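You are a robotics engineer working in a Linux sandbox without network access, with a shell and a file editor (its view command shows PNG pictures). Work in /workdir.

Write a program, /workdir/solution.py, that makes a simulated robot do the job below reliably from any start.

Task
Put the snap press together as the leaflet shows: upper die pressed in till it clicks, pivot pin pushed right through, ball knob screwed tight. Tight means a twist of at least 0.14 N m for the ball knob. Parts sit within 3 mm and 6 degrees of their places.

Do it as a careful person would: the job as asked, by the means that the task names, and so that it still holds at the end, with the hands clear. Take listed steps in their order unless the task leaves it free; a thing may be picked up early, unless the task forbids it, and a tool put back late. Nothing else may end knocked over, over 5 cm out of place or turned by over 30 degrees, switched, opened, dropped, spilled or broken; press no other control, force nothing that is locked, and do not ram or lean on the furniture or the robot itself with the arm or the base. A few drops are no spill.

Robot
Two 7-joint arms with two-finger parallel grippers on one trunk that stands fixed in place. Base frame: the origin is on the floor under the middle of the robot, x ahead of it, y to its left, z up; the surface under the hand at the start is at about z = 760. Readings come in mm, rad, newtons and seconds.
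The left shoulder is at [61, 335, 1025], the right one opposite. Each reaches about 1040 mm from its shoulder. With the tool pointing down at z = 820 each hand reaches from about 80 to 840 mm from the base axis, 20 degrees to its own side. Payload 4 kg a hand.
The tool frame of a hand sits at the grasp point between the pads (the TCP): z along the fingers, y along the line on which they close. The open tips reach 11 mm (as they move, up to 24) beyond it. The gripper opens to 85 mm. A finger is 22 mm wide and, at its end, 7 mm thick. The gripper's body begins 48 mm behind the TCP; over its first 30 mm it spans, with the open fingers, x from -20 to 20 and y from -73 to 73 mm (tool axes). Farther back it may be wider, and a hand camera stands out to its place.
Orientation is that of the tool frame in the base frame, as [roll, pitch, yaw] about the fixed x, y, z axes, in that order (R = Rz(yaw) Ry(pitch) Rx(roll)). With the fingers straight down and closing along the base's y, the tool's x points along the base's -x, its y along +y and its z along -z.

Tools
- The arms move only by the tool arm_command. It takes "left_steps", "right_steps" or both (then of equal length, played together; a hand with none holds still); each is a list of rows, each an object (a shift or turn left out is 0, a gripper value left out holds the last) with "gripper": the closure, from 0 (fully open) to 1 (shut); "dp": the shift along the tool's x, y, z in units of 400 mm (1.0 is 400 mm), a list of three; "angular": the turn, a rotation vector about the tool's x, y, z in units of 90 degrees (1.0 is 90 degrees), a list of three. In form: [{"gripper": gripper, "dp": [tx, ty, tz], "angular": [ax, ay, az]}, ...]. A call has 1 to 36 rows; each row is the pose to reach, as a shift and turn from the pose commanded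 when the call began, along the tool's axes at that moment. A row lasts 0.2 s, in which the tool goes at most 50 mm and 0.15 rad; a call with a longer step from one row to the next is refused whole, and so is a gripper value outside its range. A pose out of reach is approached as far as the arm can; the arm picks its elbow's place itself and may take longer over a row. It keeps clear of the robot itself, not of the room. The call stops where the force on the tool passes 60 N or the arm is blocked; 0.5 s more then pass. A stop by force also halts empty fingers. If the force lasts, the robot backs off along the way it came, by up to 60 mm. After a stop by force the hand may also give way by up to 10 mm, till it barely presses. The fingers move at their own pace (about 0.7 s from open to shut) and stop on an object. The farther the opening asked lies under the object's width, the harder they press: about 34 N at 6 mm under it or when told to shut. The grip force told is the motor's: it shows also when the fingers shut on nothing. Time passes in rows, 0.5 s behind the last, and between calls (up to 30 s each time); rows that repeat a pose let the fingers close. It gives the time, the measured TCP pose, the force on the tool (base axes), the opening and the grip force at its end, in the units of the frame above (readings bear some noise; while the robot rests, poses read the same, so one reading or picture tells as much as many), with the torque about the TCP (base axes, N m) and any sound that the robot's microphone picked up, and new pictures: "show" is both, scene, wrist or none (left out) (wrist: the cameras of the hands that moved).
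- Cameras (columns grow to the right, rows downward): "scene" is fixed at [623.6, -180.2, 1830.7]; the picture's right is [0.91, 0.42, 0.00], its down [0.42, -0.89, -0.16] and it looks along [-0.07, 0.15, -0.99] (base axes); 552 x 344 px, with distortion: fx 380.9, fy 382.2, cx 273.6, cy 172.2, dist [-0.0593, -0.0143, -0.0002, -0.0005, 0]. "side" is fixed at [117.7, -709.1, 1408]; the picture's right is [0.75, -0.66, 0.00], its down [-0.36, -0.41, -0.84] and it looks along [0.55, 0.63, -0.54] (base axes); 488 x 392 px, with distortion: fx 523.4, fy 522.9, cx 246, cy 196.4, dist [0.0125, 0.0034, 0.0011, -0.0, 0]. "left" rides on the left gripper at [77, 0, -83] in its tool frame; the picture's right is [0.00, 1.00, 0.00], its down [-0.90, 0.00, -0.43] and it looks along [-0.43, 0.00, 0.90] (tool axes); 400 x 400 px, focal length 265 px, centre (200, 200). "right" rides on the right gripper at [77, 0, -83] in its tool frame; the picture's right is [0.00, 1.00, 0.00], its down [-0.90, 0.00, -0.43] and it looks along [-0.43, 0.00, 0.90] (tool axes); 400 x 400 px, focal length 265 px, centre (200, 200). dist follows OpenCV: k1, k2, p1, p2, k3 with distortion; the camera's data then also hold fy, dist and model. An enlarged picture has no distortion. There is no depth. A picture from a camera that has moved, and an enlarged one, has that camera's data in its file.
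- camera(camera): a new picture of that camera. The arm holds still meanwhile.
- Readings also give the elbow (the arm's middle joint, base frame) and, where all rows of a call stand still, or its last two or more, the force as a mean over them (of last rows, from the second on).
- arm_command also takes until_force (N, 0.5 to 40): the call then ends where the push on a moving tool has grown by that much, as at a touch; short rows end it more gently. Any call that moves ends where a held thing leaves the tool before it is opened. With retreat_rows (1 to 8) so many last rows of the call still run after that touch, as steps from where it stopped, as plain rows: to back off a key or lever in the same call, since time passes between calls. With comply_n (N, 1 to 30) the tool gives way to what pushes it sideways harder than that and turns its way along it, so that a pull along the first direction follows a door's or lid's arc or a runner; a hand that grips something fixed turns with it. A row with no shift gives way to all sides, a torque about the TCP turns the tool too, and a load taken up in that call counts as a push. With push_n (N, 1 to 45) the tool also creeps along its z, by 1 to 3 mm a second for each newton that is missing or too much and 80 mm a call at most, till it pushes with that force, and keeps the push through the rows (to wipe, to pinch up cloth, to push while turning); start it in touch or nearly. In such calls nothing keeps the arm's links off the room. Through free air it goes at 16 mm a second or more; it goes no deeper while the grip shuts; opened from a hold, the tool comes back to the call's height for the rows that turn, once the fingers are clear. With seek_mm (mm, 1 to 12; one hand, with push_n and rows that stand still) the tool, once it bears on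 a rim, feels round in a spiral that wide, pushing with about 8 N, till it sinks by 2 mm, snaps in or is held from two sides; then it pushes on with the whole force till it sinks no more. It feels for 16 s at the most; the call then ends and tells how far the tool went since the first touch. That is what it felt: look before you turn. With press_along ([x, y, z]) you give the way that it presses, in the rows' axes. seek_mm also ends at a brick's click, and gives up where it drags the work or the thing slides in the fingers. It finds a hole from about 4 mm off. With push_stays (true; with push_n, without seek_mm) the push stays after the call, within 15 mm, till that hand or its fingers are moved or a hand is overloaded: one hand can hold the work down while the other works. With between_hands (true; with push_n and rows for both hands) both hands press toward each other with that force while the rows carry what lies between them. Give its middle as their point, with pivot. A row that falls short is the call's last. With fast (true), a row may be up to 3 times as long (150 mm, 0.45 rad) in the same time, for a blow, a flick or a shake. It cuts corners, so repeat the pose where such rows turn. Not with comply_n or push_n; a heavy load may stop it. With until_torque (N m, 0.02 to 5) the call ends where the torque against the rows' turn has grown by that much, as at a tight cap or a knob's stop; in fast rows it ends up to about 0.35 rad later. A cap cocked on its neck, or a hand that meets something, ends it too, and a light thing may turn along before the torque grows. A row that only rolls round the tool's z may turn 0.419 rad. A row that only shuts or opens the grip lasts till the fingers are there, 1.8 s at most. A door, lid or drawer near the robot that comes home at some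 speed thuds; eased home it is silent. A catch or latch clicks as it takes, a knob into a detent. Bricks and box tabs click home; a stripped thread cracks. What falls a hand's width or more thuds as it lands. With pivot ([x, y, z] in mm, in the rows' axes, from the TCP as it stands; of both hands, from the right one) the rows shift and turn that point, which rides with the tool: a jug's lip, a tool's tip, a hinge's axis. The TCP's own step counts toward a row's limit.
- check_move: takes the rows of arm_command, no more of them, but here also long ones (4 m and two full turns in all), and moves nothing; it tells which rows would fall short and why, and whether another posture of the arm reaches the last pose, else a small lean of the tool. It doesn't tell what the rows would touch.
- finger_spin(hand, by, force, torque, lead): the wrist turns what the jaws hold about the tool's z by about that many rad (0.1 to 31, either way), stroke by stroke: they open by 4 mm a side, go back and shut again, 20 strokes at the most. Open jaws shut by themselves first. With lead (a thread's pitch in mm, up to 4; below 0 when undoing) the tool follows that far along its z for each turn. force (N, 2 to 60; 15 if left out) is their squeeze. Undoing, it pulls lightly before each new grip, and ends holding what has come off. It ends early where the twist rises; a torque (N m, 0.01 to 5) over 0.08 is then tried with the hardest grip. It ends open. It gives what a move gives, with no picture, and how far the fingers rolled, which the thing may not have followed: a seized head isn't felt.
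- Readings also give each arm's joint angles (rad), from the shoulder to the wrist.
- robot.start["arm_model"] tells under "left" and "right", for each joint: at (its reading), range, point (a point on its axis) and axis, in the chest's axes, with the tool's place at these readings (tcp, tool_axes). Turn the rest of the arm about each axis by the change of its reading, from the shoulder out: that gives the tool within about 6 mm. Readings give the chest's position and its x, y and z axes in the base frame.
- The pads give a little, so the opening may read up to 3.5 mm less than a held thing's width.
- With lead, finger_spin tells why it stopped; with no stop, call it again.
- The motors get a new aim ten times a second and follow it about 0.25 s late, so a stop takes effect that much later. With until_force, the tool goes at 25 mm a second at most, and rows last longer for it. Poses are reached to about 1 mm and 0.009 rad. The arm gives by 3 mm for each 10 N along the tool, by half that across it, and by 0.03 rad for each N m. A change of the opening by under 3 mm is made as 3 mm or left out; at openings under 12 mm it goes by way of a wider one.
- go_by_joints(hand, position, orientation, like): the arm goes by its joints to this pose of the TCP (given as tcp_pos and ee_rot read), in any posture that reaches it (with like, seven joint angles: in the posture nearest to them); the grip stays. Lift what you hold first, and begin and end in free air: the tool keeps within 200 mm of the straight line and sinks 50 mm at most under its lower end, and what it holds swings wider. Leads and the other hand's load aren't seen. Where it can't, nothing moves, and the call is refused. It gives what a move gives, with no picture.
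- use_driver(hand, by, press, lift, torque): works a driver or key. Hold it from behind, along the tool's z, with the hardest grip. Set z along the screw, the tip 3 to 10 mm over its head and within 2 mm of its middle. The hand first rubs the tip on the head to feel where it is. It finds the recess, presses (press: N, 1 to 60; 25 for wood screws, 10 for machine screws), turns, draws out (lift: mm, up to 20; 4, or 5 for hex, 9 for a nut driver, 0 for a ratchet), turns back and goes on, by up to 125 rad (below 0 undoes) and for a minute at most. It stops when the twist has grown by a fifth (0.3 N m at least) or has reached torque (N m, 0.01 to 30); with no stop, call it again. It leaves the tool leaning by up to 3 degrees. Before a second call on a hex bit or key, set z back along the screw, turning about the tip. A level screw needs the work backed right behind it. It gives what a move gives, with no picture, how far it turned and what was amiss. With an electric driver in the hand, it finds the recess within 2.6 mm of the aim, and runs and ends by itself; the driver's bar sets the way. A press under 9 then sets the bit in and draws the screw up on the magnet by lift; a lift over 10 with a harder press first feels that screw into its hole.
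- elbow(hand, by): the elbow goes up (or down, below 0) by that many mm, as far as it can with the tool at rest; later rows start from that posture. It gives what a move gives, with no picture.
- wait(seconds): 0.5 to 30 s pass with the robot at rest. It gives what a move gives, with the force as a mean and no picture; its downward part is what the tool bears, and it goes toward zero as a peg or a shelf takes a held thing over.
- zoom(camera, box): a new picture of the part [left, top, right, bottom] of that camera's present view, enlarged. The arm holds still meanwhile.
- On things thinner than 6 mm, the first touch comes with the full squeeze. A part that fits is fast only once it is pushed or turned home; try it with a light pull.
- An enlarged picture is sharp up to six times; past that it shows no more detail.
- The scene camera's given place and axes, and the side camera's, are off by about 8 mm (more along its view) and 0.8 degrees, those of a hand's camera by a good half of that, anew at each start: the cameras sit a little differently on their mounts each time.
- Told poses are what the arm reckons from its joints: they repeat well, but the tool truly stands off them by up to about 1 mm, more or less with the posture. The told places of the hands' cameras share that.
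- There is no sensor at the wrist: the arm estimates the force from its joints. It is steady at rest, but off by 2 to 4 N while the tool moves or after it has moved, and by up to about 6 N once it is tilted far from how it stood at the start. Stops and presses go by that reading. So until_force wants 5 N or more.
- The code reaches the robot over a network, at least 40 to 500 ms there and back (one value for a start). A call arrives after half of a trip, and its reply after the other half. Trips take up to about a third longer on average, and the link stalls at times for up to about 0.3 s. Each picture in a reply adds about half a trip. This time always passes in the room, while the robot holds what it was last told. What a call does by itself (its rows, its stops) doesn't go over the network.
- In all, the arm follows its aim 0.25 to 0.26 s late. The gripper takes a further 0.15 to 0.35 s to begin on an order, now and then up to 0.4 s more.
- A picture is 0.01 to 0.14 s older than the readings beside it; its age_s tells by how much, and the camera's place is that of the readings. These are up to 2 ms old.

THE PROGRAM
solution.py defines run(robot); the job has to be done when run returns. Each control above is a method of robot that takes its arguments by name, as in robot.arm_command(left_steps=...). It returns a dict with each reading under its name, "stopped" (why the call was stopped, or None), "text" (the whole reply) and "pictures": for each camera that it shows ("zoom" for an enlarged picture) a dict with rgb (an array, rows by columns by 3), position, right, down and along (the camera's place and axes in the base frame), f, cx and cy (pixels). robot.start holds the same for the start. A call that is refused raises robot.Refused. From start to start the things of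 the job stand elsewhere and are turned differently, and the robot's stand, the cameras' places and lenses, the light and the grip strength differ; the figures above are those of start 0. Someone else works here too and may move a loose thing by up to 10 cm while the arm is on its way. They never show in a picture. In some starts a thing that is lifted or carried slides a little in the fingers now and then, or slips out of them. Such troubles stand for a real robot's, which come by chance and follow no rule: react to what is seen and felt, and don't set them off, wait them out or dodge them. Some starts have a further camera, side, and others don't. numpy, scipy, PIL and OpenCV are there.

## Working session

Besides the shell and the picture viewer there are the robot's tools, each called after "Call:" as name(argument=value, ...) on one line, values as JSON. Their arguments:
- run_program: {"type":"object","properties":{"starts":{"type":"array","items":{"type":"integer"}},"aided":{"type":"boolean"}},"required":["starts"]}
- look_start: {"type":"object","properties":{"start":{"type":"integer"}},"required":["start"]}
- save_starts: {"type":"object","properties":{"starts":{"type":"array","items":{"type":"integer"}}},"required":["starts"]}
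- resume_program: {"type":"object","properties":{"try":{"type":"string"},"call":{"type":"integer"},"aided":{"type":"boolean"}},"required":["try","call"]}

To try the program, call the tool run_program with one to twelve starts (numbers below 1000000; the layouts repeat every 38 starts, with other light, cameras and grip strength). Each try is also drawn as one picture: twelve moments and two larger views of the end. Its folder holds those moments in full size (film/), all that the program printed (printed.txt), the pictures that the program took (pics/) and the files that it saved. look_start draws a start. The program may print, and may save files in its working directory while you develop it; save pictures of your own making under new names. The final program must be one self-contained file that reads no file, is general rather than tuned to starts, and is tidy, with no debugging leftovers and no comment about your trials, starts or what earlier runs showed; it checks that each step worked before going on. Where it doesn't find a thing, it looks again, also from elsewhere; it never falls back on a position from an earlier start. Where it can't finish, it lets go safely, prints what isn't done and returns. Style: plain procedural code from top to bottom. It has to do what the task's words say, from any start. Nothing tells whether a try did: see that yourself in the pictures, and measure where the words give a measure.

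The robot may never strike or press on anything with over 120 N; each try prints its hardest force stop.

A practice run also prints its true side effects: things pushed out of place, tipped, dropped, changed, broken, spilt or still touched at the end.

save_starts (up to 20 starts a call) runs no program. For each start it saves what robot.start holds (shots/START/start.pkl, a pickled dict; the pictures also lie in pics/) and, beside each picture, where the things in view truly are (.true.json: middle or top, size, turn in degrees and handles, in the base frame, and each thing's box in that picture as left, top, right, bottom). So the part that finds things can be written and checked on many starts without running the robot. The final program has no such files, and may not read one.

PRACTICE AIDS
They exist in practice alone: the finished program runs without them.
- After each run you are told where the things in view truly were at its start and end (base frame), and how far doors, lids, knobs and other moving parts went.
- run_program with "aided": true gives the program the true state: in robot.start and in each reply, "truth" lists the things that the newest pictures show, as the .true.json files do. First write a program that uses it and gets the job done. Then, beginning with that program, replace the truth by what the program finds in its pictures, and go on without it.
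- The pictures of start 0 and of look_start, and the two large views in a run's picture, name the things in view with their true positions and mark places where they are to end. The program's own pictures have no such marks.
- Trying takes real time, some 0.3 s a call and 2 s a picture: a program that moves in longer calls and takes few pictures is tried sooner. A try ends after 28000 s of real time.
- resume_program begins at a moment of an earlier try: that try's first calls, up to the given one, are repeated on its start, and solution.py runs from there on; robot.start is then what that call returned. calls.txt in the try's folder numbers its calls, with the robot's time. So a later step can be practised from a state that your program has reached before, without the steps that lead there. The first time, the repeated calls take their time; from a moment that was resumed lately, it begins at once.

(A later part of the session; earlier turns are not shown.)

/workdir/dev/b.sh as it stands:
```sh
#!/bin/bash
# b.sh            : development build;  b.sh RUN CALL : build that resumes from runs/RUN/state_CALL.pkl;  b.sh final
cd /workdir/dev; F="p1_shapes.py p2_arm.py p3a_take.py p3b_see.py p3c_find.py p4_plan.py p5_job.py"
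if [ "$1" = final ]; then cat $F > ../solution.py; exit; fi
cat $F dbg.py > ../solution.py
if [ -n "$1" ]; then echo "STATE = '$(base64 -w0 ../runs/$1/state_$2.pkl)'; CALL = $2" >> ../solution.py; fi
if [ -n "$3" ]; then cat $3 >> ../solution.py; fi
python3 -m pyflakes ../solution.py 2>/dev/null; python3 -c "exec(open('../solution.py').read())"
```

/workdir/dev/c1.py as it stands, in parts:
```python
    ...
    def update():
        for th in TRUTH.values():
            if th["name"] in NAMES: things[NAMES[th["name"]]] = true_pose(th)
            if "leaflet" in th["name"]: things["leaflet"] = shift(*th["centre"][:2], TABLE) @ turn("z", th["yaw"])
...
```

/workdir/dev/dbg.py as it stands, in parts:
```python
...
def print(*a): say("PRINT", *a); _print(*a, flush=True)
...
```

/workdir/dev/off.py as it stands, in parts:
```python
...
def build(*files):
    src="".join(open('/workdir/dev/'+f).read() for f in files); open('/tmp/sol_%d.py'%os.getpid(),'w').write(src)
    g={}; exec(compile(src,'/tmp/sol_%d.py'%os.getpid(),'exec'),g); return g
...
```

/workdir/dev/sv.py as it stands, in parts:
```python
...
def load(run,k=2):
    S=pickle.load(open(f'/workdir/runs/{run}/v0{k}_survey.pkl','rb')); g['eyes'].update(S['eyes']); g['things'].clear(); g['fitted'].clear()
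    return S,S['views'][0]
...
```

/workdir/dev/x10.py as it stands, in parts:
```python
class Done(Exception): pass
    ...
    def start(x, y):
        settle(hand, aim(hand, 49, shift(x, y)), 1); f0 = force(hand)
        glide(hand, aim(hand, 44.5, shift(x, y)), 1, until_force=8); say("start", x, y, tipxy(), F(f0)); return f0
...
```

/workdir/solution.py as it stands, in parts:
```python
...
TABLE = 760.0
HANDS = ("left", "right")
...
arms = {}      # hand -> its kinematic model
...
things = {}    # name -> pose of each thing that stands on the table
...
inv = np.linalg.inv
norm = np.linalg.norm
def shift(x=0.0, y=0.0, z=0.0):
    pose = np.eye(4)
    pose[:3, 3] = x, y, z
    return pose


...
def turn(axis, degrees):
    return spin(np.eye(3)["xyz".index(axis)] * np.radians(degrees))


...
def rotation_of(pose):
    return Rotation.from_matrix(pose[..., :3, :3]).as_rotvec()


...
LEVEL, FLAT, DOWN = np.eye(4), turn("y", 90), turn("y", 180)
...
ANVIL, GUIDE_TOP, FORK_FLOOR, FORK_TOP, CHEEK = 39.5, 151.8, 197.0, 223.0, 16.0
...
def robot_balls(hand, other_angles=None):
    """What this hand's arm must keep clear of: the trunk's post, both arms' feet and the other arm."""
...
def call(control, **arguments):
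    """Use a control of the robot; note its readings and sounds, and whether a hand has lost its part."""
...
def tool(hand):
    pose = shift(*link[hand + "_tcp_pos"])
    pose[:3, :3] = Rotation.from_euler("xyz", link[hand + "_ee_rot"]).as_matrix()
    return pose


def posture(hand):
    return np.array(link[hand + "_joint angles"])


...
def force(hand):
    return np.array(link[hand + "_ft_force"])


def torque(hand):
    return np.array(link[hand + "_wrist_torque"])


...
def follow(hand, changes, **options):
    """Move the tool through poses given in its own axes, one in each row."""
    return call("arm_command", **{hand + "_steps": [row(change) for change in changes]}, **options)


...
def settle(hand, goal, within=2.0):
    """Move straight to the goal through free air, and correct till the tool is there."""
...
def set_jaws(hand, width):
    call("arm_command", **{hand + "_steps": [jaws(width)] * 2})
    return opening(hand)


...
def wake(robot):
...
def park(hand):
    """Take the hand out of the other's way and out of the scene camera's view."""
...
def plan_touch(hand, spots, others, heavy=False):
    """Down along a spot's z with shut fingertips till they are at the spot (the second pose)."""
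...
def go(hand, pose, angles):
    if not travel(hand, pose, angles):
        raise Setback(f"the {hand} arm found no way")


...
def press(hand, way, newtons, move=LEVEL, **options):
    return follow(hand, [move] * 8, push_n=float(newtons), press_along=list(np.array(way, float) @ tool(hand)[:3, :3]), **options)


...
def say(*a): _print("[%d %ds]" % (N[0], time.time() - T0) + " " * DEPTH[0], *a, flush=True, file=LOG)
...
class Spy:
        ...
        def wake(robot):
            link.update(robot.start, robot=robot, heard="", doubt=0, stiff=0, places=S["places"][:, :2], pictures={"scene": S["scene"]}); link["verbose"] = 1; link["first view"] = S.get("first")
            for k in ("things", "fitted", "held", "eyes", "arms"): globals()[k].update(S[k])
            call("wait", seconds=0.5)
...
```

```bash
cd /workdir/dev; cat feas.py | head -60; cat p1_shapes.py | sed -n 1,214p
```

```text
import sys,json,glob,pickle,time,numpy as np
sys.path.insert(0,'/workdir/dev'); import off
g=off.build('p1_shapes.py','p2_arm.py','p3a_take.py','p3b_see.py','p4_plan.py','x0.py'); G=type('G',(),g)
shift,turn=g['shift'],g['turn']
V=off.load(40)
def setup(n):
    T={}
    for f in glob.glob(f'/workdir/shots/{n}/**/*.true.json',recursive=True):
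        d=json.load(open(f))
        for t in (d if isinstance(d,list) else d.get('things',[])): T[t['name']]=t
    s=pickle.load(open(f'/workdir/shots/{n}/start.pkl','rb'))
    g['link'].update(V['link'],left_opening=30,right_opening=30,doubt=0)
    for h in ('left','right'):
        g['arms'][h]=g['load_arm'](V['arm_model'][h],np.array(V['chest'])); g['arms'][h]['parked']=g['posture'](h)
    th=g['things']; th.clear(); g['fitted'].clear(); g['held'].clear()
    for k,t in T.items():
        if k in g['NAMES']: th[g['NAMES'][k]]=g['true_pose'](t)
        if k=='lever rest': th['rest']=shift(*t['centre'][:2],760)@turn('z',t['yaw'])
        if 'leaflet' in k: th['leaflet']=shift(*t['centre'][:2],760)@turn('z',t['yaw'])
        if k=='press lever' and t['tilt']>60: th['lever']=shift(*t['centre'][:2],0)@turn('z',t['yaw'])@g['laid']('lever',turn('x',90))
        if k=='press lever' and 0<t['tilt']<60: th['lever']=g['raised'](th['lever'],8)
    if 'ram' not in th: return False
    y=T['square ram']['yaw']
    th['rack']=shift(*(th['ram'][:2,3]+th['knob'][:2,3])/2,760)@turn('z',y)
    if 'leaflet' not in th: th['leaflet']=shift(*th['ram'][:2,3],760)@turn('z',y)@shift(80,230,0)
    th['cradle']=shift(*th['pin'][:2,3],760)@turn('z',g['heading'](th['pin']@g['FLAT']))@shift(x=21)
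    g['link']['places']=np.array([g['middle_of'](k,th[k])[:2] for k in th if k!='leaflet'])
    return True
def desc(name,grip): 
    p=grip['pose']; return '%s/%d%s'%(grip['zone'],round(np.degrees(np.arcsin(-p[2,2]))),'f' if p[2,0]<-0.01 else '')
def way(h,a,b):
    t=time.time(); w=g['find_way'](h,a,b,g['scene']())
    if w is None: return '[NOWAY]'
    stops=[s for x,y in zip(w,w[1:]) for s in g['short_swings'](h,x,y)]
    P=g['forward'](g['arms'][h],stops)[0]@g['held'][h][1]
    return '[%d/%d h%d %.0fs]'%(len(w)-1,len(stops),np.median(P[:,2,3])-760,time.time()-t)
if __name__=='__main__':
  inv=np.linalg.inv
  for n in map(int,sys.argv[1:]):
    if not setup(n): continue
    out=[]; t0=time.time()
    for name in g['SEATS']:
        on=g['onward_costs'](name,g['plan_seat']); relay=min(c.min() for c in on.values())+g['RELAY']; d=name[:3]+':'; g['held'].clear()
        for _ in range(6):
            if not g['held']:
                plans=g['plan_fetch'](name,g['things'][name],on,relay)
                if not plans: d+='NONE(seat %s)'%[round(float(on[h].min()),1) for h in on]; break
                c,h,grip,path,q=plans[0]; pose=inv(g['things'].pop(name))@path[2]; d+='%s %s %.1f'%(h[0],desc(name,grip),c)
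                g['held'][h]=(name,inv(pose),grip['width']); g['link'][h+'_opening']=grip['width']; q=g['exact_postures'](h,path[-1],q[None])[0]
            c,path,q2=g['plan_seat'](h,name,g['present_grip'](h))
            m=g['plan_meeting'](h,on,min(c,relay))
            if m:
                d+=way(h,q,m[1]); z=g['middle_of'](name,m[0]@g['held'][h][1])[2]-760
                g['held'].clear(); h=g['OTHER'][h]; grip,pose,q=m[2:]; d+=' >%s %s z%d'%(h[0],desc(name,grip),z); g['held'][h]=(name,inv(pose),grip['width']); g['link'][h+'_opening']=grip['width']
                q=g['exact_postures'](h,m[0]@inv(inv(m[0])@m[0])@np.eye(4) if 0 else g['forward'](g['arms'][h],q)[0][0]@shift(z=55),q[None])[0]
            elif c<relay: d+=way(h,q,q2)+' seat %.1f'%c; break
            else:
                c,path,q2=g['plan_rest'](h,on); g['things'][name]=path[1]@g['held'][h][1]; g['held'].clear(); relay+=3*g['RELAY']; d+=' RELAY%s %.0f '%(path[1][:2,3].round(),c)
        else: d+=' FAIL'
        out.append(d); g['held'].clear(); g['link'].update(left_opening=30,right_opening=30)
"""Put the snap press together as its leaflet shows.

Poses are 4 x 4 matrices, lengths are in mm. Every thing is a few convex solids; the same
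solids serve to find it in the pictures and to keep the arms clear of it.
"""
import functools
import itertools

import cv2
import numpy as np
from scipy.sparse.csgraph import dijkstra
from scipy.spatial import ConvexHull
from scipy.spatial.distance import cdist
from scipy.spatial.transform import Rotation

TABLE = 760.0
HANDS = ("left", "right")
OTHER = {"left": "right", "right": "left"}
SIDE = {"left": 1, "right": -1}

link = {}      # the robot and its newest readings
arms = {}      # hand -> its kinematic model
eyes = {}      # camera -> correction of its told pose
things = {}    # name -> pose of each thing that stands on the table
fitted = {}    # name -> pose, in the frame's axes, of each part that is in the press
held = {}      # hand -> (name, pose in the tool's axes, width between the pads)
chance = np.random.default_rng(0)


class Setback(Exception):
    """A step went amiss and has to be taken up again."""


# ---------------------------------------------------------------- poses

inv = np.linalg.inv
norm = np.linalg.norm


def shift(x=0.0, y=0.0, z=0.0):
    pose = np.eye(4)
    pose[:3, 3] = x, y, z
    return pose


def spin(vector):
    pose = np.eye(4)
    pose[:3, :3] = Rotation.from_rotvec(vector).as_matrix()
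    return pose


def turn(axis, degrees):
    return spin(np.eye(3)["xyz".index(axis)] * np.radians(degrees))


def unit(vector):
    return vector / norm(vector, axis=-1, keepdims=True)


def placed(pose, points):
    """The points, carried by a pose or by each of a stack of poses."""
    return np.asarray(points, float) @ pose[..., :3, :3].swapaxes(-1, -2) + pose[..., None, :3, 3]


def rotation_of(pose):
    return Rotation.from_matrix(pose[..., :3, :3]).as_rotvec()


def heading(pose):
    return np.degrees(np.arctan2(pose[1, 0], pose[0, 0]))


def degrees_between(a, b):
    return np.degrees(np.arccos(np.clip(np.sum(a * b, -1), -1, 1)))


def raised(pose, height):
    return shift(z=height) @ pose


LEVEL, FLAT, DOWN = np.eye(4), turn("y", 90), turn("y", 180)


# ---------------------------------------------------------------- shapes

DIAGONALS = unit(np.array([d for d in itertools.product((-1.0, 0, 1), repeat=3) if any(d)]))
UP = (0, 0, 1)


def circle(radius, z, count=36):
    angle = np.arange(count) * 2 * np.pi / count
    return np.c_[radius * np.cos(angle), radius * np.sin(angle), np.full(count, float(z))]


def lathe(*profile, count=36):
    return np.vstack([circle(radius, z, count) for radius, z in profile])


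def grid(xs, ys, zs):
    return np.array(list(itertools.product(*map(np.atleast_1d, (xs, ys, zs)))), float)


def oblong(x0, x1, y0, y1, z):
    return np.array([(x0, y0, z), (x1, y0, z), (x1, y1, z), (x0, y1, z)], float)


def slab(core, radius, z0, z1, fillet):
    """A polygon grown by radius and drawn out along z, with rounded rims."""
    profile = [(radius - fillet * (1 - np.cos(a)), z) for a in np.radians([0, 30, 60, 90])
               for z in (z0 + fillet * (1 - np.sin(a)), z1 - fillet * (1 - np.sin(a)))]
    core = np.c_[np.array(core, float)[:, :2], np.zeros(len(core))]
    return (core[:, None] + lathe(*profile, count=24)).reshape(-1, 3)


def on_edge(points):
    """A shape drawn in x and y, stood up into x and z."""
    return points[:, [0, 2, 1]]


def solid(points):
    hull = ConvexHull(points)
    points = points[hull.vertices]
    normals = unit(np.unique(np.r_[hull.equations[:, :3], DIAGONALS].round(2), axis=0))
    low, high = points.min(0), points.max(0)
    return {"points": points, "normals": normals, "reach": (points @ normals.T).max(0), "low": low, "high": high,
            "middle": np.r_[(low + high) / 2, 1], "radius": norm(points - (low + high) / 2, axis=1).max()}


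def shape(solids, lines=()):
    """Convex solids, and closed lines (with the way that they face) that show on them."""
    solids = [solid(points) for points in solids]
    return {"solids": solids, "lines": lines, "corners": np.vstack([grid(*zip(piece["low"], piece["high"])) for piece in solids])}


# The frame's origin is on the table under the ram; x points to the column, -y to the pin's head.
ANVIL, GUIDE_TOP, FORK_FLOOR, FORK_TOP, CHEEK = 39.5, 151.8, 197.0, 223.0, 16.0
PIVOT = np.array([85.3, 0, 208.2])
STUD = -185.0
COLUMN_CORES = ([(19, 116.8), (75, 109), (75, 155.9), (19, 148.8)],
                [(59.3, 160), (65.6, 194), (108.3, 194), (111.6, 123), (69, 94), (55, 113)],
                [(68.5, 110), (71.5, 19), (123.7, 19), (111, 127)], [(56, 19), (75, 43), (90, 19)])
CHEEK_CORE = oblong(68.7, 107.4, 200.6, 219.4, 0)
LEVER_SIDE = np.array([(17.2, 11, 0), (19.2, 10.2, 0), (20, 8.2, 0), (20, -7.7, 0), (19.2, -9.7, 0), (17.2, -10.5, 0),
                       (-105, -10.5, 0), (-178, 0.3, 0), (-178, 11, 0)])
BALL = [(17.8 * np.cos(a), 19 + 17.8 * np.sin(a)) for a in np.radians(np.linspace(-30, 88, 11))]

SHAPES = {
    "frame": shape(
        [slab(oblong(-52.5, 112.8, -27.6, 27.6, 0), 22.3, 1.6, 19.2, 3.4),
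         lathe((21.8, 19.2), (17.9, ANVIL)),
         slab(oblong(-12.6, 12.6, -12.6, 12.6, 0), 8.3, 112.2, GUIDE_TOP, 1.5),
         lathe((20.75, GUIDE_TOP), (20.75, 155), (20.25, 155.5)),
         *[on_edge(slab(core, 3, -15.8, 15.8, 3)) for core in COLUMN_CORES],
         on_edge(slab(CHEEK_CORE, 3.6, 7, CHEEK, 0.5)),
         on_edge(slab(CHEEK_CORE, 3.6, -CHEEK, -7, 0.5)),
         grid((106, 111.2), (-7, 7), (FORK_FLOOR, 210.7))],
        [(circle(4.7, ANVIL), UP), (circle(17.6, ANVIL), UP), (circle(17.9, 155.5), UP),
         (oblong(-8.4, 8.4, -8.4, 8.4, GUIDE_TOP), UP),
         (on_edge(circle(4.4, CHEEK)) + PIVOT, (0, 1, 0)), (on_edge(circle(4.4, -CHEEK)) + PIVOT, (0, -1, 0))]),
    "lower die": shape([lathe((11.5, 14.3), (11.9, 14.7), (11.9, 30.6), (11.5, 31)), lathe((4, 0), (4.7, 0.8), (4.7, 14.3))],
                       [(circle(11.5, 31), UP)]),
    "spring": shape([lathe((14.3, 0), (15.6, 1.3), (15.6, 30.7), (14.3, 32))]),
    "ram": shape([lathe((15, 80), (16.5, 81.5), (16.5, 90.2), (13.7, 93)),
                  np.r_[grid((-7.9, 7.9), (-7.9, 7.9), (2.5, 80)), oblong(-6, 6, -6, 6, 0)]],
                 [(circle(14.6, 93), UP)] + [(grid(7.9 * x, 7.9 * y, (2.5, 80)), (0.4 * x, 0.4 * y, 0)) for x in (-1, 1) for y in (-1, 1)]),
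    "upper die": shape([lathe((10.3, 0), (11, 0.7), (11, 14.8), (10.5, 15.3)), lathe((4, 15.3), (4, 23), (2.8, 24.5))],
                       [(circle(10.6, 15.3), UP)]),
    "lever": shape(
        [on_edge(np.r_[LEVER_SIDE + (0, 0, 5.7), LEVER_SIDE - (0, 0, 5.7)]),
         lathe((7.2, 0.5), (8.6, 2), (8.6, 10), (7.6, 11)) + (STUD, 0, 0),
         lathe((3.85, 11), (3.85, 22), (3.1, 23)) + (STUD, 0, 0)],
        [(oblong(-105, -16.4, -5.6, 5.6, 11), UP), (oblong(-16.4, 18.1, -5.6, 5.6, 11), UP),
         (grid((-178, -105), -5.6, 11), UP), (grid((-178, -105), 5.6, 11), UP),
         (on_edge(circle(4.5, 5.7)), (0, 1, 0)), (on_edge(circle(4.5, -5.7)), (0, -1, 0))]),
    "pin": shape([lathe((8.3, 0), (8.95, 0.7), (8.95, 10.9), (7.85, 12)), lathe((2.7, -38), (3.85, -35.3), (3.85, 0))]),
    "knob": shape([lathe((10.5, 0), *BALL)], [(circle(10.5, 0), (0, 0, -1))]),
    "rack": shape([slab(oblong(-64, 64, -22, 22, 0), 6, 0, 26, 0.5)], [(oblong(-69.5, 69.5, -27.5, 27.5, 26), UP)]),
    "rest": shape([grid((-75, 75), (-35, 35), (0, 8))] + [grid((x - 5.75, x + 5.75), (y - 3.75, y + 3.75), (8, 16)) for x in (-55, 55) for y in (-11, 11)],
                  [(oblong(-75, 75, -35, 35, 8), UP)]),
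    "cradle": shape([grid((-20, 20), (-20, 20), (0, 19))]),
    "leaflet": shape([np.r_[grid((-210, 210), -96, (0, 4)), grid((-210, 210), (54, 58), 265)], grid((-210, 210), (-90, 96), (0, 4))]),
}

SEATS = {
    "lower die": shift(z=25),
    "spring": shift(z=GUIDE_TOP),
    "ram": shift(z=FORK_FLOOR - 93),
    "upper die": shift(z=FORK_FLOOR - 93 - 15.3),
    "lever": shift(*PIVOT),
    "pin": shift(*PIVOT) @ shift(y=-CHEEK) @ turn("x", 90),
    "knob": shift(*PIVOT) @ shift(STUD, 0, 11),
}


def corners(name, pose):
    return placed(pose, SHAPES[name]["corners"])


def middle_of(name, pose):
    points = corners(name, LEVEL)
    return placed(pose, [(points.min(0) + points.max(0)) / 2])[0]


def lowest(name, pose):
    return min(placed(pose, piece["points"])[:, 2].min() for piece in SHAPES[name]["solids"])


def scene(without=()):
    """All that stands on the table, as name -> pose."""
    poses = dict(things)
    poses.update({name: things["frame"] @ pose for name, pose in fitted.items()})
    return {name: pose for name, pose in poses.items() if name not in without}
```

```bash
cd /workdir/dev; cat > tq.py <<'E'
import sys,pickle,numpy as np
sys.path.insert(0,'/workdir/dev'); import off
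g=off.build('p1_shapes.py','p2_arm.py','p3a_take.py','p3b_see.py','p3c_find.py','p4_plan.py','p5_job.py')
np.set_printoptions(precision=2,suppress=True,linewidth=200)
S=pickle.load(open('/workdir/runs/047_start27/state_1025.pkl','rb')); g['arms'].update(S['arms'])
def torques(hand,q,grip_mass=1.3):
    T,P,A=(v[0] for v in g['forward'](g['arms'][hand],q))
    sh,el,wr,tcp=P[1],P[3],P[5],T[:3,3]; z=T[:3,2]
    m=[(2,sh+(el-sh)*.237,1.16),(3,sh+(el-sh)*.78,1.16),(4,el+(wr-el)*.24,.93),(5,el+(wr-el)*.866,.68),(6,wr+45*z,.68),(7,wr+136*z,.5),(7,wr+235*z,grip_mass)]
    G=np.array([sum(np.cross(c-P[j],[0,0,k*9.81])@A[j] for n,c,k in m if n>j)/1000 for j in range(7)])
    J=np.array([np.cross(tcp+15*z-P[j],[0,0,1])@A[j]/1000 for j in range(7)])
    return G,J
if __name__=='__main__':
    print(g['arms']['left']['lengths'],g['arms']['left']['range'].T,g['arms']['left']['shoulder'])
    G,J=torques('left',[0.07,1.88,-1.4,1.32,0.59,-0.66,1.17]); print(G,J,G+18*J,sep='\n')
E
python3 tq.py; grep -h "elbow z" ../runs/045_start85/log.txt
```

```text
[420.7  314.34 309.5 ] [[-3.05 -2.2  -3.05  0.03 -3.05 -2.04 -3.05]
 [ 3.05  2.2   3.05  2.53  3.05  2.04  3.05]] [  60.07  335.58 1024.9 ]
[  0.   -25.65 -11.93   2.91   2.24  -1.54   0.  ]
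[ 0.   -0.7  -0.5   0.11  0.18 -0.13 -0.  ]
[  0.   -38.23 -20.94   4.84   5.53  -3.8   -0.  ]
[345 112s]  perched elbow z 128 q [-0.66  1.92 -1.41  1.39 -0.02  0.56  1.97]
[376 186s]  slip_under_ram True d[-0.09 -0.12 -4.75] tilt[-0.1 -0. ] yaw -100.5 elbow z 120 q [-0.48  1.94 -1.47  1.32 -0.03  0.46  1.98]
```

```bash
cd /workdir/runs; grep -h "hold_down.* 40 " 04[4-7]_start*/log.txt | sed 's/^\[[^]]*\] *//' | head -40; grep -B4 "hold_down.* 40 " 047_start25/log.txt 047_start20/log.txt | cut -c1-200 | head -30
```

```text
hold_down left 40 True [-2.6  4.  40.2] slope 47
hold_down left 40 True [-2.9  3.8 40.6] slope 47
hold_down left 40 True [-3.   5.1 40.4] slope 48
hold_down left 40 True [-2.3  2.9 28.2] slope 47
hold_down left 40 True [-2.8  1.8 28.1] slope 47
hold_down left 40 True [-4.4  4.8 40.9] slope 47
hold_down right 40 True [-5.2 -1.4 39.7] slope 48
hold_down right 40 True [-4.7 -3.8 40. ] slope 48
hold_down left 40 True [-4.8  4.2 41. ] slope 47
hold_down right 40 True [-5.2 -0.9 39.7] slope 47
hold_down left 40 True [-2.5  5.3 40.8] slope 47
hold_down right 40 True [-7.8 -4.6 40.3] slope 48
hold_down right 40 True [-2.  -4.3 39.8] slope 48
hold_down right 40 True [-5.3 -3.6 40.7] slope 47
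hold_down left 40 True [-4.3  1.6 27.9] slope 47
hold_down left 40 True [-4.3  1.1 34.3] slope 47
hold_down left 40 True [-4.8  2.3 28.1] slope 48
hold_down right 40 True [-5.2 -4.2 40.2] slope 47
hold_down right 40 True [-4.2 -3.4 40. ] slope 48
hold_down left 40 True [-2.3  6.3 40.3] slope 48
hold_down right 40 True [-3.2 -1.2 41. ] slope 48
hold_down left 40 True [-2.8  2.5 22.2] slope 48
hold_down right 40 True [-3.1 -1.9 40. ] slope 48
hold_down right 40 True [-6.5 -2.4 39.7] slope 47
hold_down right 40 True [-6.5 -1.9 39.9] slope 47
hold_down right 40 True [-5.6 -3.  40.5] slope 69
047_start25/log.txt-[461 930s]  STOPPED arm_command stopped in row 8 (left hand): the arm was blocked; the commanded pose is now the measured one
047_start25/log.txt-[461 930s]  press l 28.0 z 982.0 [-0.3 -2.8]
047_start25/log.txt-[466 941s]  press l 22.0 z 981.9 [20.8 -0.7]
047_start25/log.txt-[467 947s]  press l 22.0 z 981.8 [22.2 -0.8]
047_start25/log.txt:[467 947s]  hold_down left 40 True [-2.8  2.5 22.2] slope 48
--
047_start20/log.txt-[387 717s]  STOPPED arm_command stopped in row 8 (left hand): the arm was blocked; the commanded pose is now the measured one
047_start20/log.txt-[387 717s]  press l 34.0 z 982.1 [ 2.3 -2.4]
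047_start20/log.txt-[391 727s]  press l 28.0 z 982.0 [27.7 -2.6]
047_start20/log.txt-[392 733s]  press l 28.0 z 981.9 [27.9 -2.4]
047_start20/log.txt:[392 733s]  hold_down left 40 True [-4.3  1.6 27.9] slope 47
--
047_start20/log.txt-[445 891s]  STOPPED arm_command stopped in row 8 (left hand): the arm was blocked; the commanded pose is now the measured one
047_start20/log.txt-[445 891s]  press l 40.0 z 982.1 [ 2.6 -2.7]
047_start20/log.txt-[449 902s]  press l 34.0 z 982.1 [33.2 -2.9]
047_start20/log.txt-[450 908s]  press l 34.0 z 982.0 [34.3 -2.8]
047_start20/log.txt:[450 908s]  hold_down left 40 True [-4.3  1.1 34.3] slope 47
--
047_start20/log.txt-[643 1328s]  STOPPED arm_command stopped in row 8 (left hand): the arm was blocked; the commanded pose is now the measured one
047_start20/log.txt-[643 1328s]  press l 34.0 z 982.2 [ 0.9 -3.1]
047_start20/log.txt-[648 1345s]  press l 28.0 z 982.3 [26.4 -3.1]
047_start20/log.txt-[649 1353s]  press l 28.0 z 982.2 [28.1 -3.1]
047_start20/log.txt:[649 1353s]  hold_down left 40 True [-4.8  2.3 28.1] slope 48
```

```bash
cd /workdir/dev; cat > x15.py <<'E'

def run(robot):
    robot = Spy(robot); wake(robot)
    t = [t for t in robot.start["truth"] if t["name"] == "snap press frame"][0]
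    things["frame"] = shift(*t["centre"][:2], TABLE) @ turn("z", t["yaw"]) @ shift(x=-30)
    for h in HANDS: park(h)
    hand = "left"
    spot = things["frame"] @ shift(0, 0, 155.5 + 3)
    spot = things["frame"] @ shift(30, 0, 155 + 6)
    spot = things["frame"] @ shift(85, 0, FORK_TOP + 3)
    def show(tag, r):
        say(tag, "tcp", tool(hand)[:3, 3] - path[1][:3, 3], "rot", np.degrees(rotation_of(tool(hand) @ inv(path[1]))), "F", force(hand), "T", torque(hand), "dq", np.degrees(posture(hand) - q0), r["stopped"])
    for spot in (things["frame"] @ shift(85, 0, FORK_TOP + 3), things["frame"] @ shift(0, 0, 155.5 + 3)):
        cost, path, angles = plan_touch(hand, [spot], robot_balls(hand), heavy=True)
        say("plan", cost, angles, "slope", np.degrees(np.arcsin(-path[1][2, 2])), norm((path[1][:3, 3] - arms[hand]["shoulder"])[:2]))
        if np.isinf(cost): continue
        set_jaws(hand, 0); go(hand, path[0], angles); settle(hand, path[1], 0.5); q0 = posture(hand); say("q0", q0)
        for F in (10, 16, 22, 26, 30, 34, 38, 42):
            r = press(hand, (0, 0, -1), F, push_stays=True); show("push %d" % F, r)
            if r["stopped"]: say(r["text"][:600]); break
        settle(hand, path[1], 0.5)
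        down = np.array([0, 0, -1.0]) @ tool(hand)[:3, :3]
        for k in range(12):
            r = follow(hand, [shift(*down * 1.5), shift(*down * 3), shift(*down * 3), shift(*down * 3)]); show("plain %d" % (3 * k + 3), r)
            if r["stopped"] or force(hand)[2] > 45: break
        r = follow("right", [LEVEL] * 3); show("other", r)
        r = call("wait", seconds=2); show("wait", r)
        settle(hand, path[0])
E
./b.sh; cat x15.py >> ../solution.py
```

```text
(no output)
```

Call:
run_program(starts=[25], aided=true)

```text
start 25: the program ran to its end; ended at 136 s after 73 calls; force stops 0; side effects: none; picture: runs/048_start25/film.png
truly, at the start (base frame, mm): snap press frame middle [662.0, -193.0, 872.0], turned 95.0 degrees; lower die middle [662.0, 78.0, 775.0], turned 136.0 degrees; return spring middle [552.0, 188.0, 776.0], turned -77.0 degrees; square ram middle [718.0, 97.0, 812.0], turned -108.0 degrees; press lever middle [485.0, -152.0, 785.0], turned -143.0 degrees; pivot pin middle [594.0, -388.0, 778.0], turned -104.0 degrees; upper die middle [531.0, 7.0, 772.0], turned -88.0 degrees; ball knob middle [690.0, 11.0, 804.0], turned -108.0 degrees; lever rest middle [485.0, -194.0, 768.0], turned -143.0 degrees; pin cradle middle [602.0, -391.0, 769.0], turned -104.0 degrees
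truly, at the end (base frame, mm): snap press frame middle [662.0, -193.0, 872.0], turned 95.0 degrees; lower die middle [662.0, 78.0, 775.0], turned 136.0 degrees; return spring middle [552.0, 188.0, 776.0], turned -77.0 degrees; square ram middle [718.0, 97.0, 812.0], turned -108.0 degrees; press lever middle [485.0, -152.0, 785.0], turned -143.0 degrees; pivot pin middle [594.0, -388.0, 778.0], turned -104.0 degrees; upper die middle [531.0, 7.0, 772.0], turned -88.0 degrees; ball knob middle [690.0, 11.0, 804.0], turned -108.0 degrees; lever rest middle [485.0, -194.0, 768.0], turned -143.0 degrees; pin cradle middle [602.0, -391.0, 769.0], turned -104.0 degrees; snap press leaflet middle [910.0, -50.0, 893.0], turned -108.0 degrees; die rack middle [704.0, 54.0, 779.0], turned -108.0 degrees
```

```bash
cd /workdir/runs/048_start25; cut -c1-260 log.txt
```

```text
[4 6s] plan 0.10743224863361736 [ 0.68  0.74 -0.36  1.01  0.83  0.99 -1.03] slope 50.0 756.2463334172816
[10 20s] q0 [ 0.68  0.76 -0.31  1.11  0.85  0.88 -1.1 ]
[11 22s] press l 10 z 1002.7 [ 9.3 -1.5]
[11 22s] push 10 tcp [-0.18  0.52 -8.55] rot [-0.36 -0.63 -0.01] F [-2.5  2.8  9.3] T [0.03 0.07 0.13] dq [ 0.52  0.    1.2   1.78  1.15 -2.12 -2.06] None
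[12 25s] press l 16 z 1002.3 [15.4 -1.7]
[12 25s] push 16 tcp [-0.58  0.32 -8.95] rot [-0.28 -1.22  0.14] F [-3.4  4.1 15.4] T [-0.01  0.23  0.22] dq [ 1.03 -0.11  1.89  2.35  1.83 -2.58 -3.15] None
[13 28s] press l 22 z 1002.2 [22.2 -1.5]
[13 28s] push 22 tcp [-0.68  0.32 -9.05] rot [-0.47 -1.54  0.2 ] F [-5.3  5.5 22.2] T [0.09 0.17 0.34] dq [ 1.2  -0.34  2.18  2.86  2.12 -3.21 -3.9 ] None
[14 31s] press l 26 z 1002.5 [25.9 -1.6]
[14 31s] push 26 tcp [-0.58  0.12 -8.75] rot [-0.6  -1.81  0.24] F [-6.6  6.5 25.9] T [0.01 0.17 0.53] dq [ 1.43 -0.4   2.58  3.27  2.41 -3.61 -4.35] None
[15 34s] press l 30 z 1002.4 [30.5 -1.6]
[15 34s] push 30 tcp [-0.68  0.12 -8.85] rot [-0.73 -2.08  0.28] F [-8.6  7.6 30.5] T [0.18 0.11 0.36] dq [ 1.6  -0.52  2.92  3.67  2.75 -4.01 -4.98] None
[16 36s] press l 34 z 1002.4 [34.2 -1.7]
[16 36s] push 34 tcp [-0.68  0.22 -8.85] rot [-1.   -2.38  0.32] F [-8.7  7.4 34.2] T [-0.04  0.31  0.25] dq [ 1.72 -0.74  3.21  4.18  3.15 -4.58 -5.56] None
[17 40s] STOPPED arm_command stopped in row 8 (left hand): the arm was blocked; the commanded pose is now the measured one
[17 40s] press l 38 z 1002.3 [ 1.1 -1.1]
[17 40s] push 38 tcp [-0.78  0.32 -8.95] rot [-1.15 -2.82  0.3 ] F [-1.   1.3  1.1] T [-0.07  0.32  0.28] dq [ 2.23 -1.09  4.18  5.1   3.32 -5.5  -6.47] stopped in row 8 (left hand): the arm was blocked; the commanded pose is now the measured one
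[17 40s] time_s: 44.9
left_tcp_pos: [649.7, -136.7, 1002.3]
left_ee_rot: [3.126, -0.75, -0.159]
left_ft_force: [-1.0, 1.3, 1.1]
left_mean force: [-9.86, 8.16, 37.73]
left_wrist_torque: [-0.07, 0.32, 0.28]
left_opening: 0.0
left_finger_force: 23.6
left_joint angles: [0.721, 0.744, -0.236, 1.196, 0.911, 0.782, -1.213]
left_elbow: [277.0, 147.0, 1335.1]
right_tcp_pos: [340.0, -479.9, 1100.1]
right_ee_rot: [3.14, 0.002, 2.093]
right_ft_force: [0.5, 1.3, -1.1]
right_mean force: [0.29, 1.67, -1.62]
right_wrist_torque: [-0.14, 0.07, 0.05]
right_opening: 85.2
right_finger_force: 0.0
right_joint angles: [-1.744
[23 45s] plain 3 tcp [ 0.82  0.32 -3.15] rot [-0.   -0.11 -0.3 ] F [-0.6  1.  -1.4] T [-0.19 -0.06  0.21] dq [ 0.52 -0.11  1.32  0.46 -0.46 -1.03  0.  ] None
[24 46s] plain 6 tcp [ 0.52  0.22 -5.85] rot [-0.   -0.11 -0.3 ] F [-0.2  0.5 -1.2] T [ 0.03 -0.02  0.3 ] dq [ 0.63  0.    1.49  0.8  -0.4  -1.43 -0.29] None
[25 47s] plain 9 tcp [ 0.32 -0.08 -8.45] rot [-0.01 -0.22 -0.29] F [-0.7 -0.6 -0.6] T [0.04 0.   0.21] dq [ 0.74  0.06  1.72  1.09 -0.17 -1.72 -0.57] None
[26 49s] plain 12 tcp [ 0.12 -0.08 -8.55] rot [-0.14 -0.38 -0.26] F [-1.4  0.1  2.8] T [ 0.08 -0.04  0.23] dq [ 0.8   0.    1.89  1.49  0.   -2.12 -1.09] None
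[27 51s] plain 15 tcp [ 0.02 -0.08 -8.65] rot [-0.17 -0.54 -0.26] F [-1.9  0.4  4.6] T [ 0.1  -0.06  0.23] dq [ 0.92 -0.11  2.12  1.66  0.23 -2.29 -1.26] None
[28 52s] plain 18 tcp [-0.08 -0.08 -8.75] rot [-0.21 -0.77 -0.2 ] F [-2.6  1.1  7.6] T [ 0.1  -0.08  0.23] dq [ 1.03 -0.11  2.29  1.95  0.4  -2.58 -1.66] None
[29 54s] plain 21 tcp [-0.18 -0.08 -8.75] rot [-0.31 -0.87 -0.22] F [-5.1  2.5 10.6] T [ 0.13 -0.07  0.27] dq [ 1.15 -0.23  2.41  2.06  0.52 -2.69 -1.95] None
[30 55s] plain 24 tcp [-0.18 -0.08 -8.85] rot [-0.34 -1.04 -0.16] F [-6.   3.2 13.6] T [ 0.17 -0.08  0.24] dq [ 1.2  -0.23  2.58  2.35  0.8  -2.98 -2.29] None
[31 57s] plain 27 tcp [-0.28  0.02 -8.65] rot [-0.38 -1.26 -0.1 ] F [-7.   3.8 16.4] T [ 0.2  -0.12  0.27] dq [ 1.43 -0.34  2.81  2.69  1.03 -3.38 -2.69] None
[32 58s] plain 30 tcp [-0.18  0.02 -8.75] rot [-0.52 -1.53 -0.24] F [-7.9  4.4 19.2] T [ 0.2  -0.14  0.28] dq [ 1.55 -0.4   3.09  2.98  1.2  -3.72 -2.98] None
[33 60s] plain 33 tcp [-0.48  0.02 -8.85] rot [-0.63 -1.69 -0.08] F [-7.5  5.  21.2] T [ 0.05 -0.29  0.34] dq [ 1.6  -0.52  3.32  3.27  1.43 -4.13 -3.5 ] None
[34 62s] plain 36 tcp [-0.28  0.02 -8.85] rot [-0.76 -1.72 -0.08] F [-8.9  6.2 24.4] T [ 0.02 -0.21  0.31] dq [ 1.6  -0.52  3.38  3.38  1.43 -4.18 -3.55] None
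[35 64s] other tcp [-0.28  0.02 -8.85] rot [-0.77 -1.78 -0.08] F [-8.8  6.1 24.6] T [ 0.04 -0.23  0.31] dq [ 1.6  -0.52  3.38  3.38  1.43 -4.18 -3.67] None
[36 67s] wait tcp [-0.18  0.02 -8.85] rot [-0.77 -1.78  0.03] F [-8.9  6.1 24.3] T [ 0.01 -0.22  0.34] dq [ 1.6  -0.52  3.38  3.38  1.43 -4.18 -3.67] None
[38 70s] plan 1.333142747357865 [ 1.17  0.93  0.43  1.09  0.65  0.56 -1.31] slope 35.00000000000002 811.9707654116119
[45 78s] q0 [ 1.19  0.96  0.48  1.16  0.66  0.48 -1.38]
[46 80s] press l 10 z 928.1 [10.  -2.3]
[46 80s] push 10 tcp [  2.22  -0.59 -13.02] rot [-0.55 -0.2   0.16] F [ 1.3  1.  10. ] T [0.06 0.21 0.32] dq [ 1.09  1.6   2.29  1.09  0.52 -2.58 -2.86] None
[47 83s] press l 16 z 928.1 [16.1 -2.1]
[47 83s] push 16 tcp [  2.22  -0.49 -13.02] rot [-0.82 -0.45  0.11] F [-0.9  2.4 16.1] T [0.03 0.22 0.29] dq [ 1.38  1.72  2.92  1.38  0.63 -3.09 -3.5 ] None
[48 85s] press l 22 z 928.0 [22.4 -2.1]
[48 85s] push 22 tcp [  2.12  -0.49 -13.12] rot [-1.1  -0.81  0.18] F [-2.7  4.6 22.4] T [0.01 0.19 0.28] dq [ 1.78  1.89  3.72  1.72  0.8  -3.67 -4.3 ] None
[49 88s] press l 26 z 927.9 [26.  -2.2]
[49 88s] push 26 tcp [  2.12  -0.49 -13.22] rot [-1.15 -1.1   0.29] F [-1.8  5.1 26. ] T [0.01 0.13 0.2 ] dq [ 2.18  2.01  4.24  2.01  0.92 -4.07 -4.87] None
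[50 91s] press l 30 z 927.9 [30.3 -2.2]
[50 91s] push 30 tcp [  2.12  -0.49 -13.22] rot [-1.26 -1.43  0.19] F [-4.6  7.2 30.3] T [-0.05  0.07  0.23] dq [ 2.46  2.23  4.81  2.12  1.03 -4.35 -5.39] None
[51 94s] press l 34 z 927.8 [35.  -2.3]
[51 94s] push 34 tcp [  2.02  -0.49 -13.32] rot [-1.39 -1.64  0.28] F [-5.8  6.7 35. ] T [ 0.31 -0.03  0.54] dq [ 2.86  2.41  5.39  2.41  1.09 -4.76 -5.9 ] None
[52 98s] STOPPED arm_command stopped in row 8 (left hand): the arm was blocked; the commanded pose is now the measured one
[52 98s] press l 38 z 927.8 [ 0.4 -1.6]
[52 98s] push 38 tcp [  2.62  -0.59 -13.32] rot [-1.5  -1.97  0.12] F [-1.1 -0.5  0.4] T [ 0.15 -0.03  0.29] dq [ 3.5   2.52  6.59  2.98  1.03 -5.56 -6.47] stopped in row 8 (left hand): the arm was blocked; the commanded pose is now the measured one
[52 98s] time_s: 104.4
left_tcp_pos: [654.3, -221.2, 927.8]
left_ee_rot: [3.105, -0.998, -0.142]
left_ft_force: [-1.1, -0.5, 0.4]
left_mean force: [-6.06, 7.17, 37.66]
left_wrist_torque: [0.15, -0.03, 0.29]
left_opening: 0.0
left_finger_force: 23.4
left_joint angles: [1.255, 1.009, 0.593, 1.211, 0.681, 0.386, -1.492]
left_elbow: [176.9, -8.0, 1246.0]
right_tcp_pos: [341.0, -479.8, 1099.5]
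right_ee_rot: [3.14, 0.002, 2.093]
right_ft_force: [0.4, 0.7, -1.6]
right_mean force: [0.4, 0.41, -2.18]
right_wrist_torque: [-0.01, 0.12, 0.13]
right_opening: 85.2
right_finger_force: 0.1
right_joint angles: [-1.73, 
[58 103s] plain 3 tcp [ 0.12  0.81 -3.32] rot [-0.3  -0.07  0.31] F [ 1.5 -1.1 -1.6] T [0.03 0.07 0.31] dq [ 1.09  0.52  2.01  0.92 -0.4  -1.38 -1.2 ] None
[59 105s] plain 6 tcp [-0.08  0.51 -6.22] rot [-0.3  -0.07  0.31] F [ 1.1 -0.9 -1.4] T [0.13 0.03 0.21] dq [ 1.2   0.8   2.23  0.97 -0.29 -1.66 -1.49] None
[60 106s] plain 9 tcp [ 0.12  0.61 -9.72] rot [-0.3  -0.07  0.31] F [ 1.2 -1.1 -1.9] T [ 0.14 -0.04  0.32] dq [ 1.26  1.09  2.41  1.09 -0.29 -1.95 -1.89] None
[61 107s] plain 12 tcp [ -0.18   0.61 -11.62] rot [-0.37 -0.12  0.33] F [ 2.2 -1.4  1. ] T [0.16 0.19 0.45] dq [ 1.49  1.32  2.81  1.32 -0.17 -2.35 -2.29] None
[62 109s] plain 15 tcp [  0.22   0.61 -11.92] rot [-0.47 -0.33  0.41] F [ 3.5 -1.8  2.7] T [0.11 0.09 0.42] dq [ 1.66  1.49  3.09  1.49 -0.17 -2.69 -2.69] None
[63 111s] plain 18 tcp [  0.22   0.71 -12.02] rot [-0.59 -0.43  0.33] F [ 2.6 -1.   5.7] T [0.09 0.07 0.43] dq [ 1.78  1.49  3.44  1.6  -0.11 -2.86 -2.98] None
[64 112s] plain 21 tcp [  1.02   0.71 -12.32] rot [-0.74 -0.58  0.25] F [ 2.2 -0.5  8.5] T [0.03 0.09 0.34] dq [ 1.89  1.72  3.72  1.72 -0.11 -3.15 -3.27] None
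[65 114s] plain 24 tcp [  1.62   0.61 -13.12] rot [-0.87 -0.79  0.45] F [ 3.   0.2 11.4] T [-0.03  0.17  0.4 ] dq [ 2.06  1.83  4.13  1.78  0.   -3.5  -3.67] None
[66 115s] plain 27 tcp [  1.62   0.61 -13.12] rot [-0.89 -0.9   0.45] F [ 2.4  0.6 13.4] T [0.02 0.14 0.39] dq [ 2.18  1.89  4.3   1.89  0.   -3.55 -3.9 ] None
[67 117s] plain 30 tcp [  1.62   0.61 -13.22] rot [-0.98 -1.06  0.41] F [ 0.3  2.1 17.6] T [0.04 0.13 0.42] dq [ 2.46  2.01  4.7   2.01  0.11 -3.9  -4.3 ] None
[68 119s] plain 33 tcp [  1.62   0.61 -13.22] rot [-1.07 -1.22  0.43] F [-0.8  3.  20.8] T [0.09 0.12 0.46] dq [ 2.69  2.12  5.1   2.12  0.11 -4.07 -4.58] None
[69 121s] plain 36 tcp [  1.52   0.61 -13.22] rot [-1.08 -1.34  0.43] F [-1.9  3.9 23.9] T [0.13 0.09 0.51] dq [ 2.86  2.29  5.39  2.18  0.23 -4.3  -4.87] None
[70 122s] other tcp [  1.52   0.51 -13.22] rot [-1.09 -1.39  0.43] F [-2.   4.  23.9] T [0.12 0.09 0.5 ] dq [ 2.86  2.29  5.39  2.18  0.23 -4.3  -4.87] None
[71 125s] wait tcp [  1.62   0.51 -13.32] rot [-1.04 -1.46  0.41] F [-1.9  3.9 23.9] T [0.13 0.08 0.45] dq [ 2.86  2.29  5.39  2.18  0.23 -4.18 -4.87] None
```

```bash
cd /workdir/runs; grep -B10 "hold_down.* 40 " 047_start25/log.txt | cut -c1-150; grep -B6 "hold_down.* 40 " 047_start20/log.txt 046_start114/log.txt | cut -c1-130 | grep -v STOPPED
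```

```text
[436 862s]  v18_m_upperdie moved [ 1.28 -0.19  0.23] [-0.  -0.8  0.2] sup [0.96 0.94 0.96] [0.88 0.66 0.84] frame moved [-0.   0.4] 
[449 896s]  STOPPED arm_command stopped in row 8 (left hand): the arm was blocked; the commanded pose is now the measured one
[449 896s]  press l 40.0 z 981.9 [-0.5 -3.8]
[455 910s]  STOPPED arm_command stopped in row 8 (left hand): the arm was blocked; the commanded pose is now the measured one
[455 910s]  press l 34.0 z 982.0 [-1.1 -3.1]
[460 922s]  press l 28.0 z 981.9 [25.5 -2.4]
[461 930s]  STOPPED arm_command stopped in row 8 (left hand): the arm was blocked; the commanded pose is now the measured one
[461 930s]  press l 28.0 z 982.0 [-0.3 -2.8]
[466 941s]  press l 22.0 z 981.9 [20.8 -0.7]
[467 947s]  press l 22.0 z 981.8 [22.2 -0.8]
[467 947s]  hold_down left 40 True [-2.8  2.5 22.2] slope 48
047_start20/log.txt-[380 698s]  press l 40.0 z 982.0 [ 1.3 -2.7]
047_start20/log.txt-[386 710s]  press l 34.0 z 982.1 [33. -3.]
047_start20/log.txt-[387 717s]  press l 34.0 z 982.1 [ 2.3 -2.4]
047_start20/log.txt-[391 727s]  press l 28.0 z 982.0 [27.7 -2.6]
047_start20/log.txt-[392 733s]  press l 28.0 z 981.9 [27.9 -2.4]
047_start20/log.txt:[392 733s]  hold_down left 40 True [-4.3  1.6 27.9] slope 47
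--
047_start20/log.txt-[430 852s]  v19_m_upperdie moved [-3.5   0.45  0.03] [-0.1  1.6 -0.7] sup [0.94 0.99 0.95] [0.94 0.91 0.6 ] fr
047_start20/log.txt-[444 884s]  press l 40.0 z 982.0 [37.8 -3.3]
047_start20/log.txt-[445 891s]  press l 40.0 z 982.1 [ 2.6 -2.7]
047_start20/log.txt-[449 902s]  press l 34.0 z 982.1 [33.2 -2.9]
047_start20/log.txt-[450 908s]  press l 34.0 z 982.0 [34.3 -2.8]
047_start20/log.txt:[450 908s]  hold_down left 40 True [-4.3  1.1 34.3] slope 47
--
047_start20/log.txt-[636 1298s]  press l 40.0 z 982.3 [ 1.1 -3.1]
047_start20/log.txt-[642 1317s]  press l 34.0 z 982.3 [32.  -3.2]
047_start20/log.txt-[643 1328s]  press l 34.0 z 982.2 [ 0.9 -3.1]
047_start20/log.txt-[648 1345s]  press l 28.0 z 982.3 [26.4 -3.1]
047_start20/log.txt-[649 1353s]  press l 28.0 z 982.2 [28.1 -3.1]
047_start20/log.txt:[649 1353s]  hold_down left 40 True [-4.8  2.3 28.1] slope 48
--
046_start114/log.txt-[479 1028s]  press l 40.0 z 981.7 [0.  0.2]
046_start114/log.txt-[485 1040s]  press l 34.0 z 981.7 [30.7  0.4]
046_start114/log.txt-[486 1048s]  press l 34.0 z 981.7 [0.4 0.7]
046_start114/log.txt-[490 1057s]  press l 28.0 z 981.6 [26.5  0.6]
046_start114/log.txt-[491 1063s]  press l 28.0 z 981.5 [28.2  0.6]
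046_start114/log.txt:[491 1063s]  hold_down left 40 True [-2.3  2.9 28.2] slope 47
--
046_start114/log.txt-[545 1216s]  press l 40.0 z 981.6 [ 2.2 -0.2]
046_start114/log.txt-[551 1227s]  press l 34.0 z 981.5 [30.9  0.2]
046_start114/log.txt-[552 1234s]  press l 34.0 z 981.5 [0.3 0. ]
046_start114/log.txt-[558 1245s]  press l 28.0 z 981.5 [26.8 -0.2]
046_start114/log.txt-[559 1250s]  press l 28.0 z 981.3 [28.1 -0.2]
046_start114/log.txt:[559 1250s]  hold_down left 40 True [-2.8  1.8 28.1] slope 47
```

```bash
cd /workdir/dev; cat > tq2.py <<'E'
from tq import *
def jac(hand,q):
    T,P,A=(v[0] for v in g['forward'](g['arms'][hand],q)); tip=T[:3,3]+T[:3,2]*22
    return np.c_[np.cross(A,tip-P)/1000,A].T, T
D=[(np.array([0.68,0.76,-0.31,1.11,0.85,0.88,-1.1])+np.radians([1.6,-0.52,3.38,3.38,1.43,-4.18,-3.55]),np.array([-8.4,6,25.4]),np.array([-0.8,-0.3,27.2]),np.array([-0.76,-1.6,0.2])),
   (np.array([1.19,0.96,0.48,1.16,0.66,0.48,-1.38])+np.radians([2.86,2.29,5.39,2.18,0.23,-4.3,-4.87]),np.array([-3.1,5,25.5]),np.array([1.5,0,22.8]),np.array([-0.78,-1.27,0.1]))]
rows=[];y=[]
for q,F,d,r in D:
    J,T=jac('left',q); tau=J[:3].T@F; print('tau',tau,'Jz',J[2])
    for k in range(6):
        v=J[k]*tau; s=1000 if k<3 else 300
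        rows.append([v[:4].sum()*s,v[4:].sum()*s]); y.append(d[k] if k<3 else np.radians(r[k-3])*300)
rows=np.array(rows);y=np.array(y); c=np.linalg.lstsq(rows,y,rcond=None)[0]; print(1/c); print(np.c_[rows@c,y].T)
for q,F,d,r in D:
    J,T=jac('left',q); K=np.r_[[c[0]]*4,[c[1]]*3]; print('Czz',(J[2]**2*K).sum()*1000, 'joint err at 37N',J[2]*K*37)
E
python3 tq2.py
```

```text
tau [  0.3  -18.98   0.12  -8.17   2.58  -0.    -0.  ] Jz [-0.   -0.76  0.02 -0.46  0.14 -0.09 -0.  ]
tau [ -1.36 -17.8    8.95  -8.26   2.55   0.6   -0.  ] Jz [-0.   -0.72  0.33 -0.42  0.11 -0.04 -0.  ]
[840.61 434.53]
[[ 4.19 -2.31 22.55 -5.65 -8.34 -0.16  7.   -1.34 23.52 -5.71 -7.14  0.4 ]
 [-0.8  -0.3  27.2  -3.98 -8.38  1.05  1.5   0.   22.8  -4.08 -6.65  0.52]]
Czz 1.0088106978801383 joint err at 37N [-0.   -0.03  0.   -0.02  0.01 -0.01 -0.  ]
Czz 0.9911088541983963 joint err at 37N [-0.   -0.03  0.01 -0.02  0.01 -0.   -0.  ]
```

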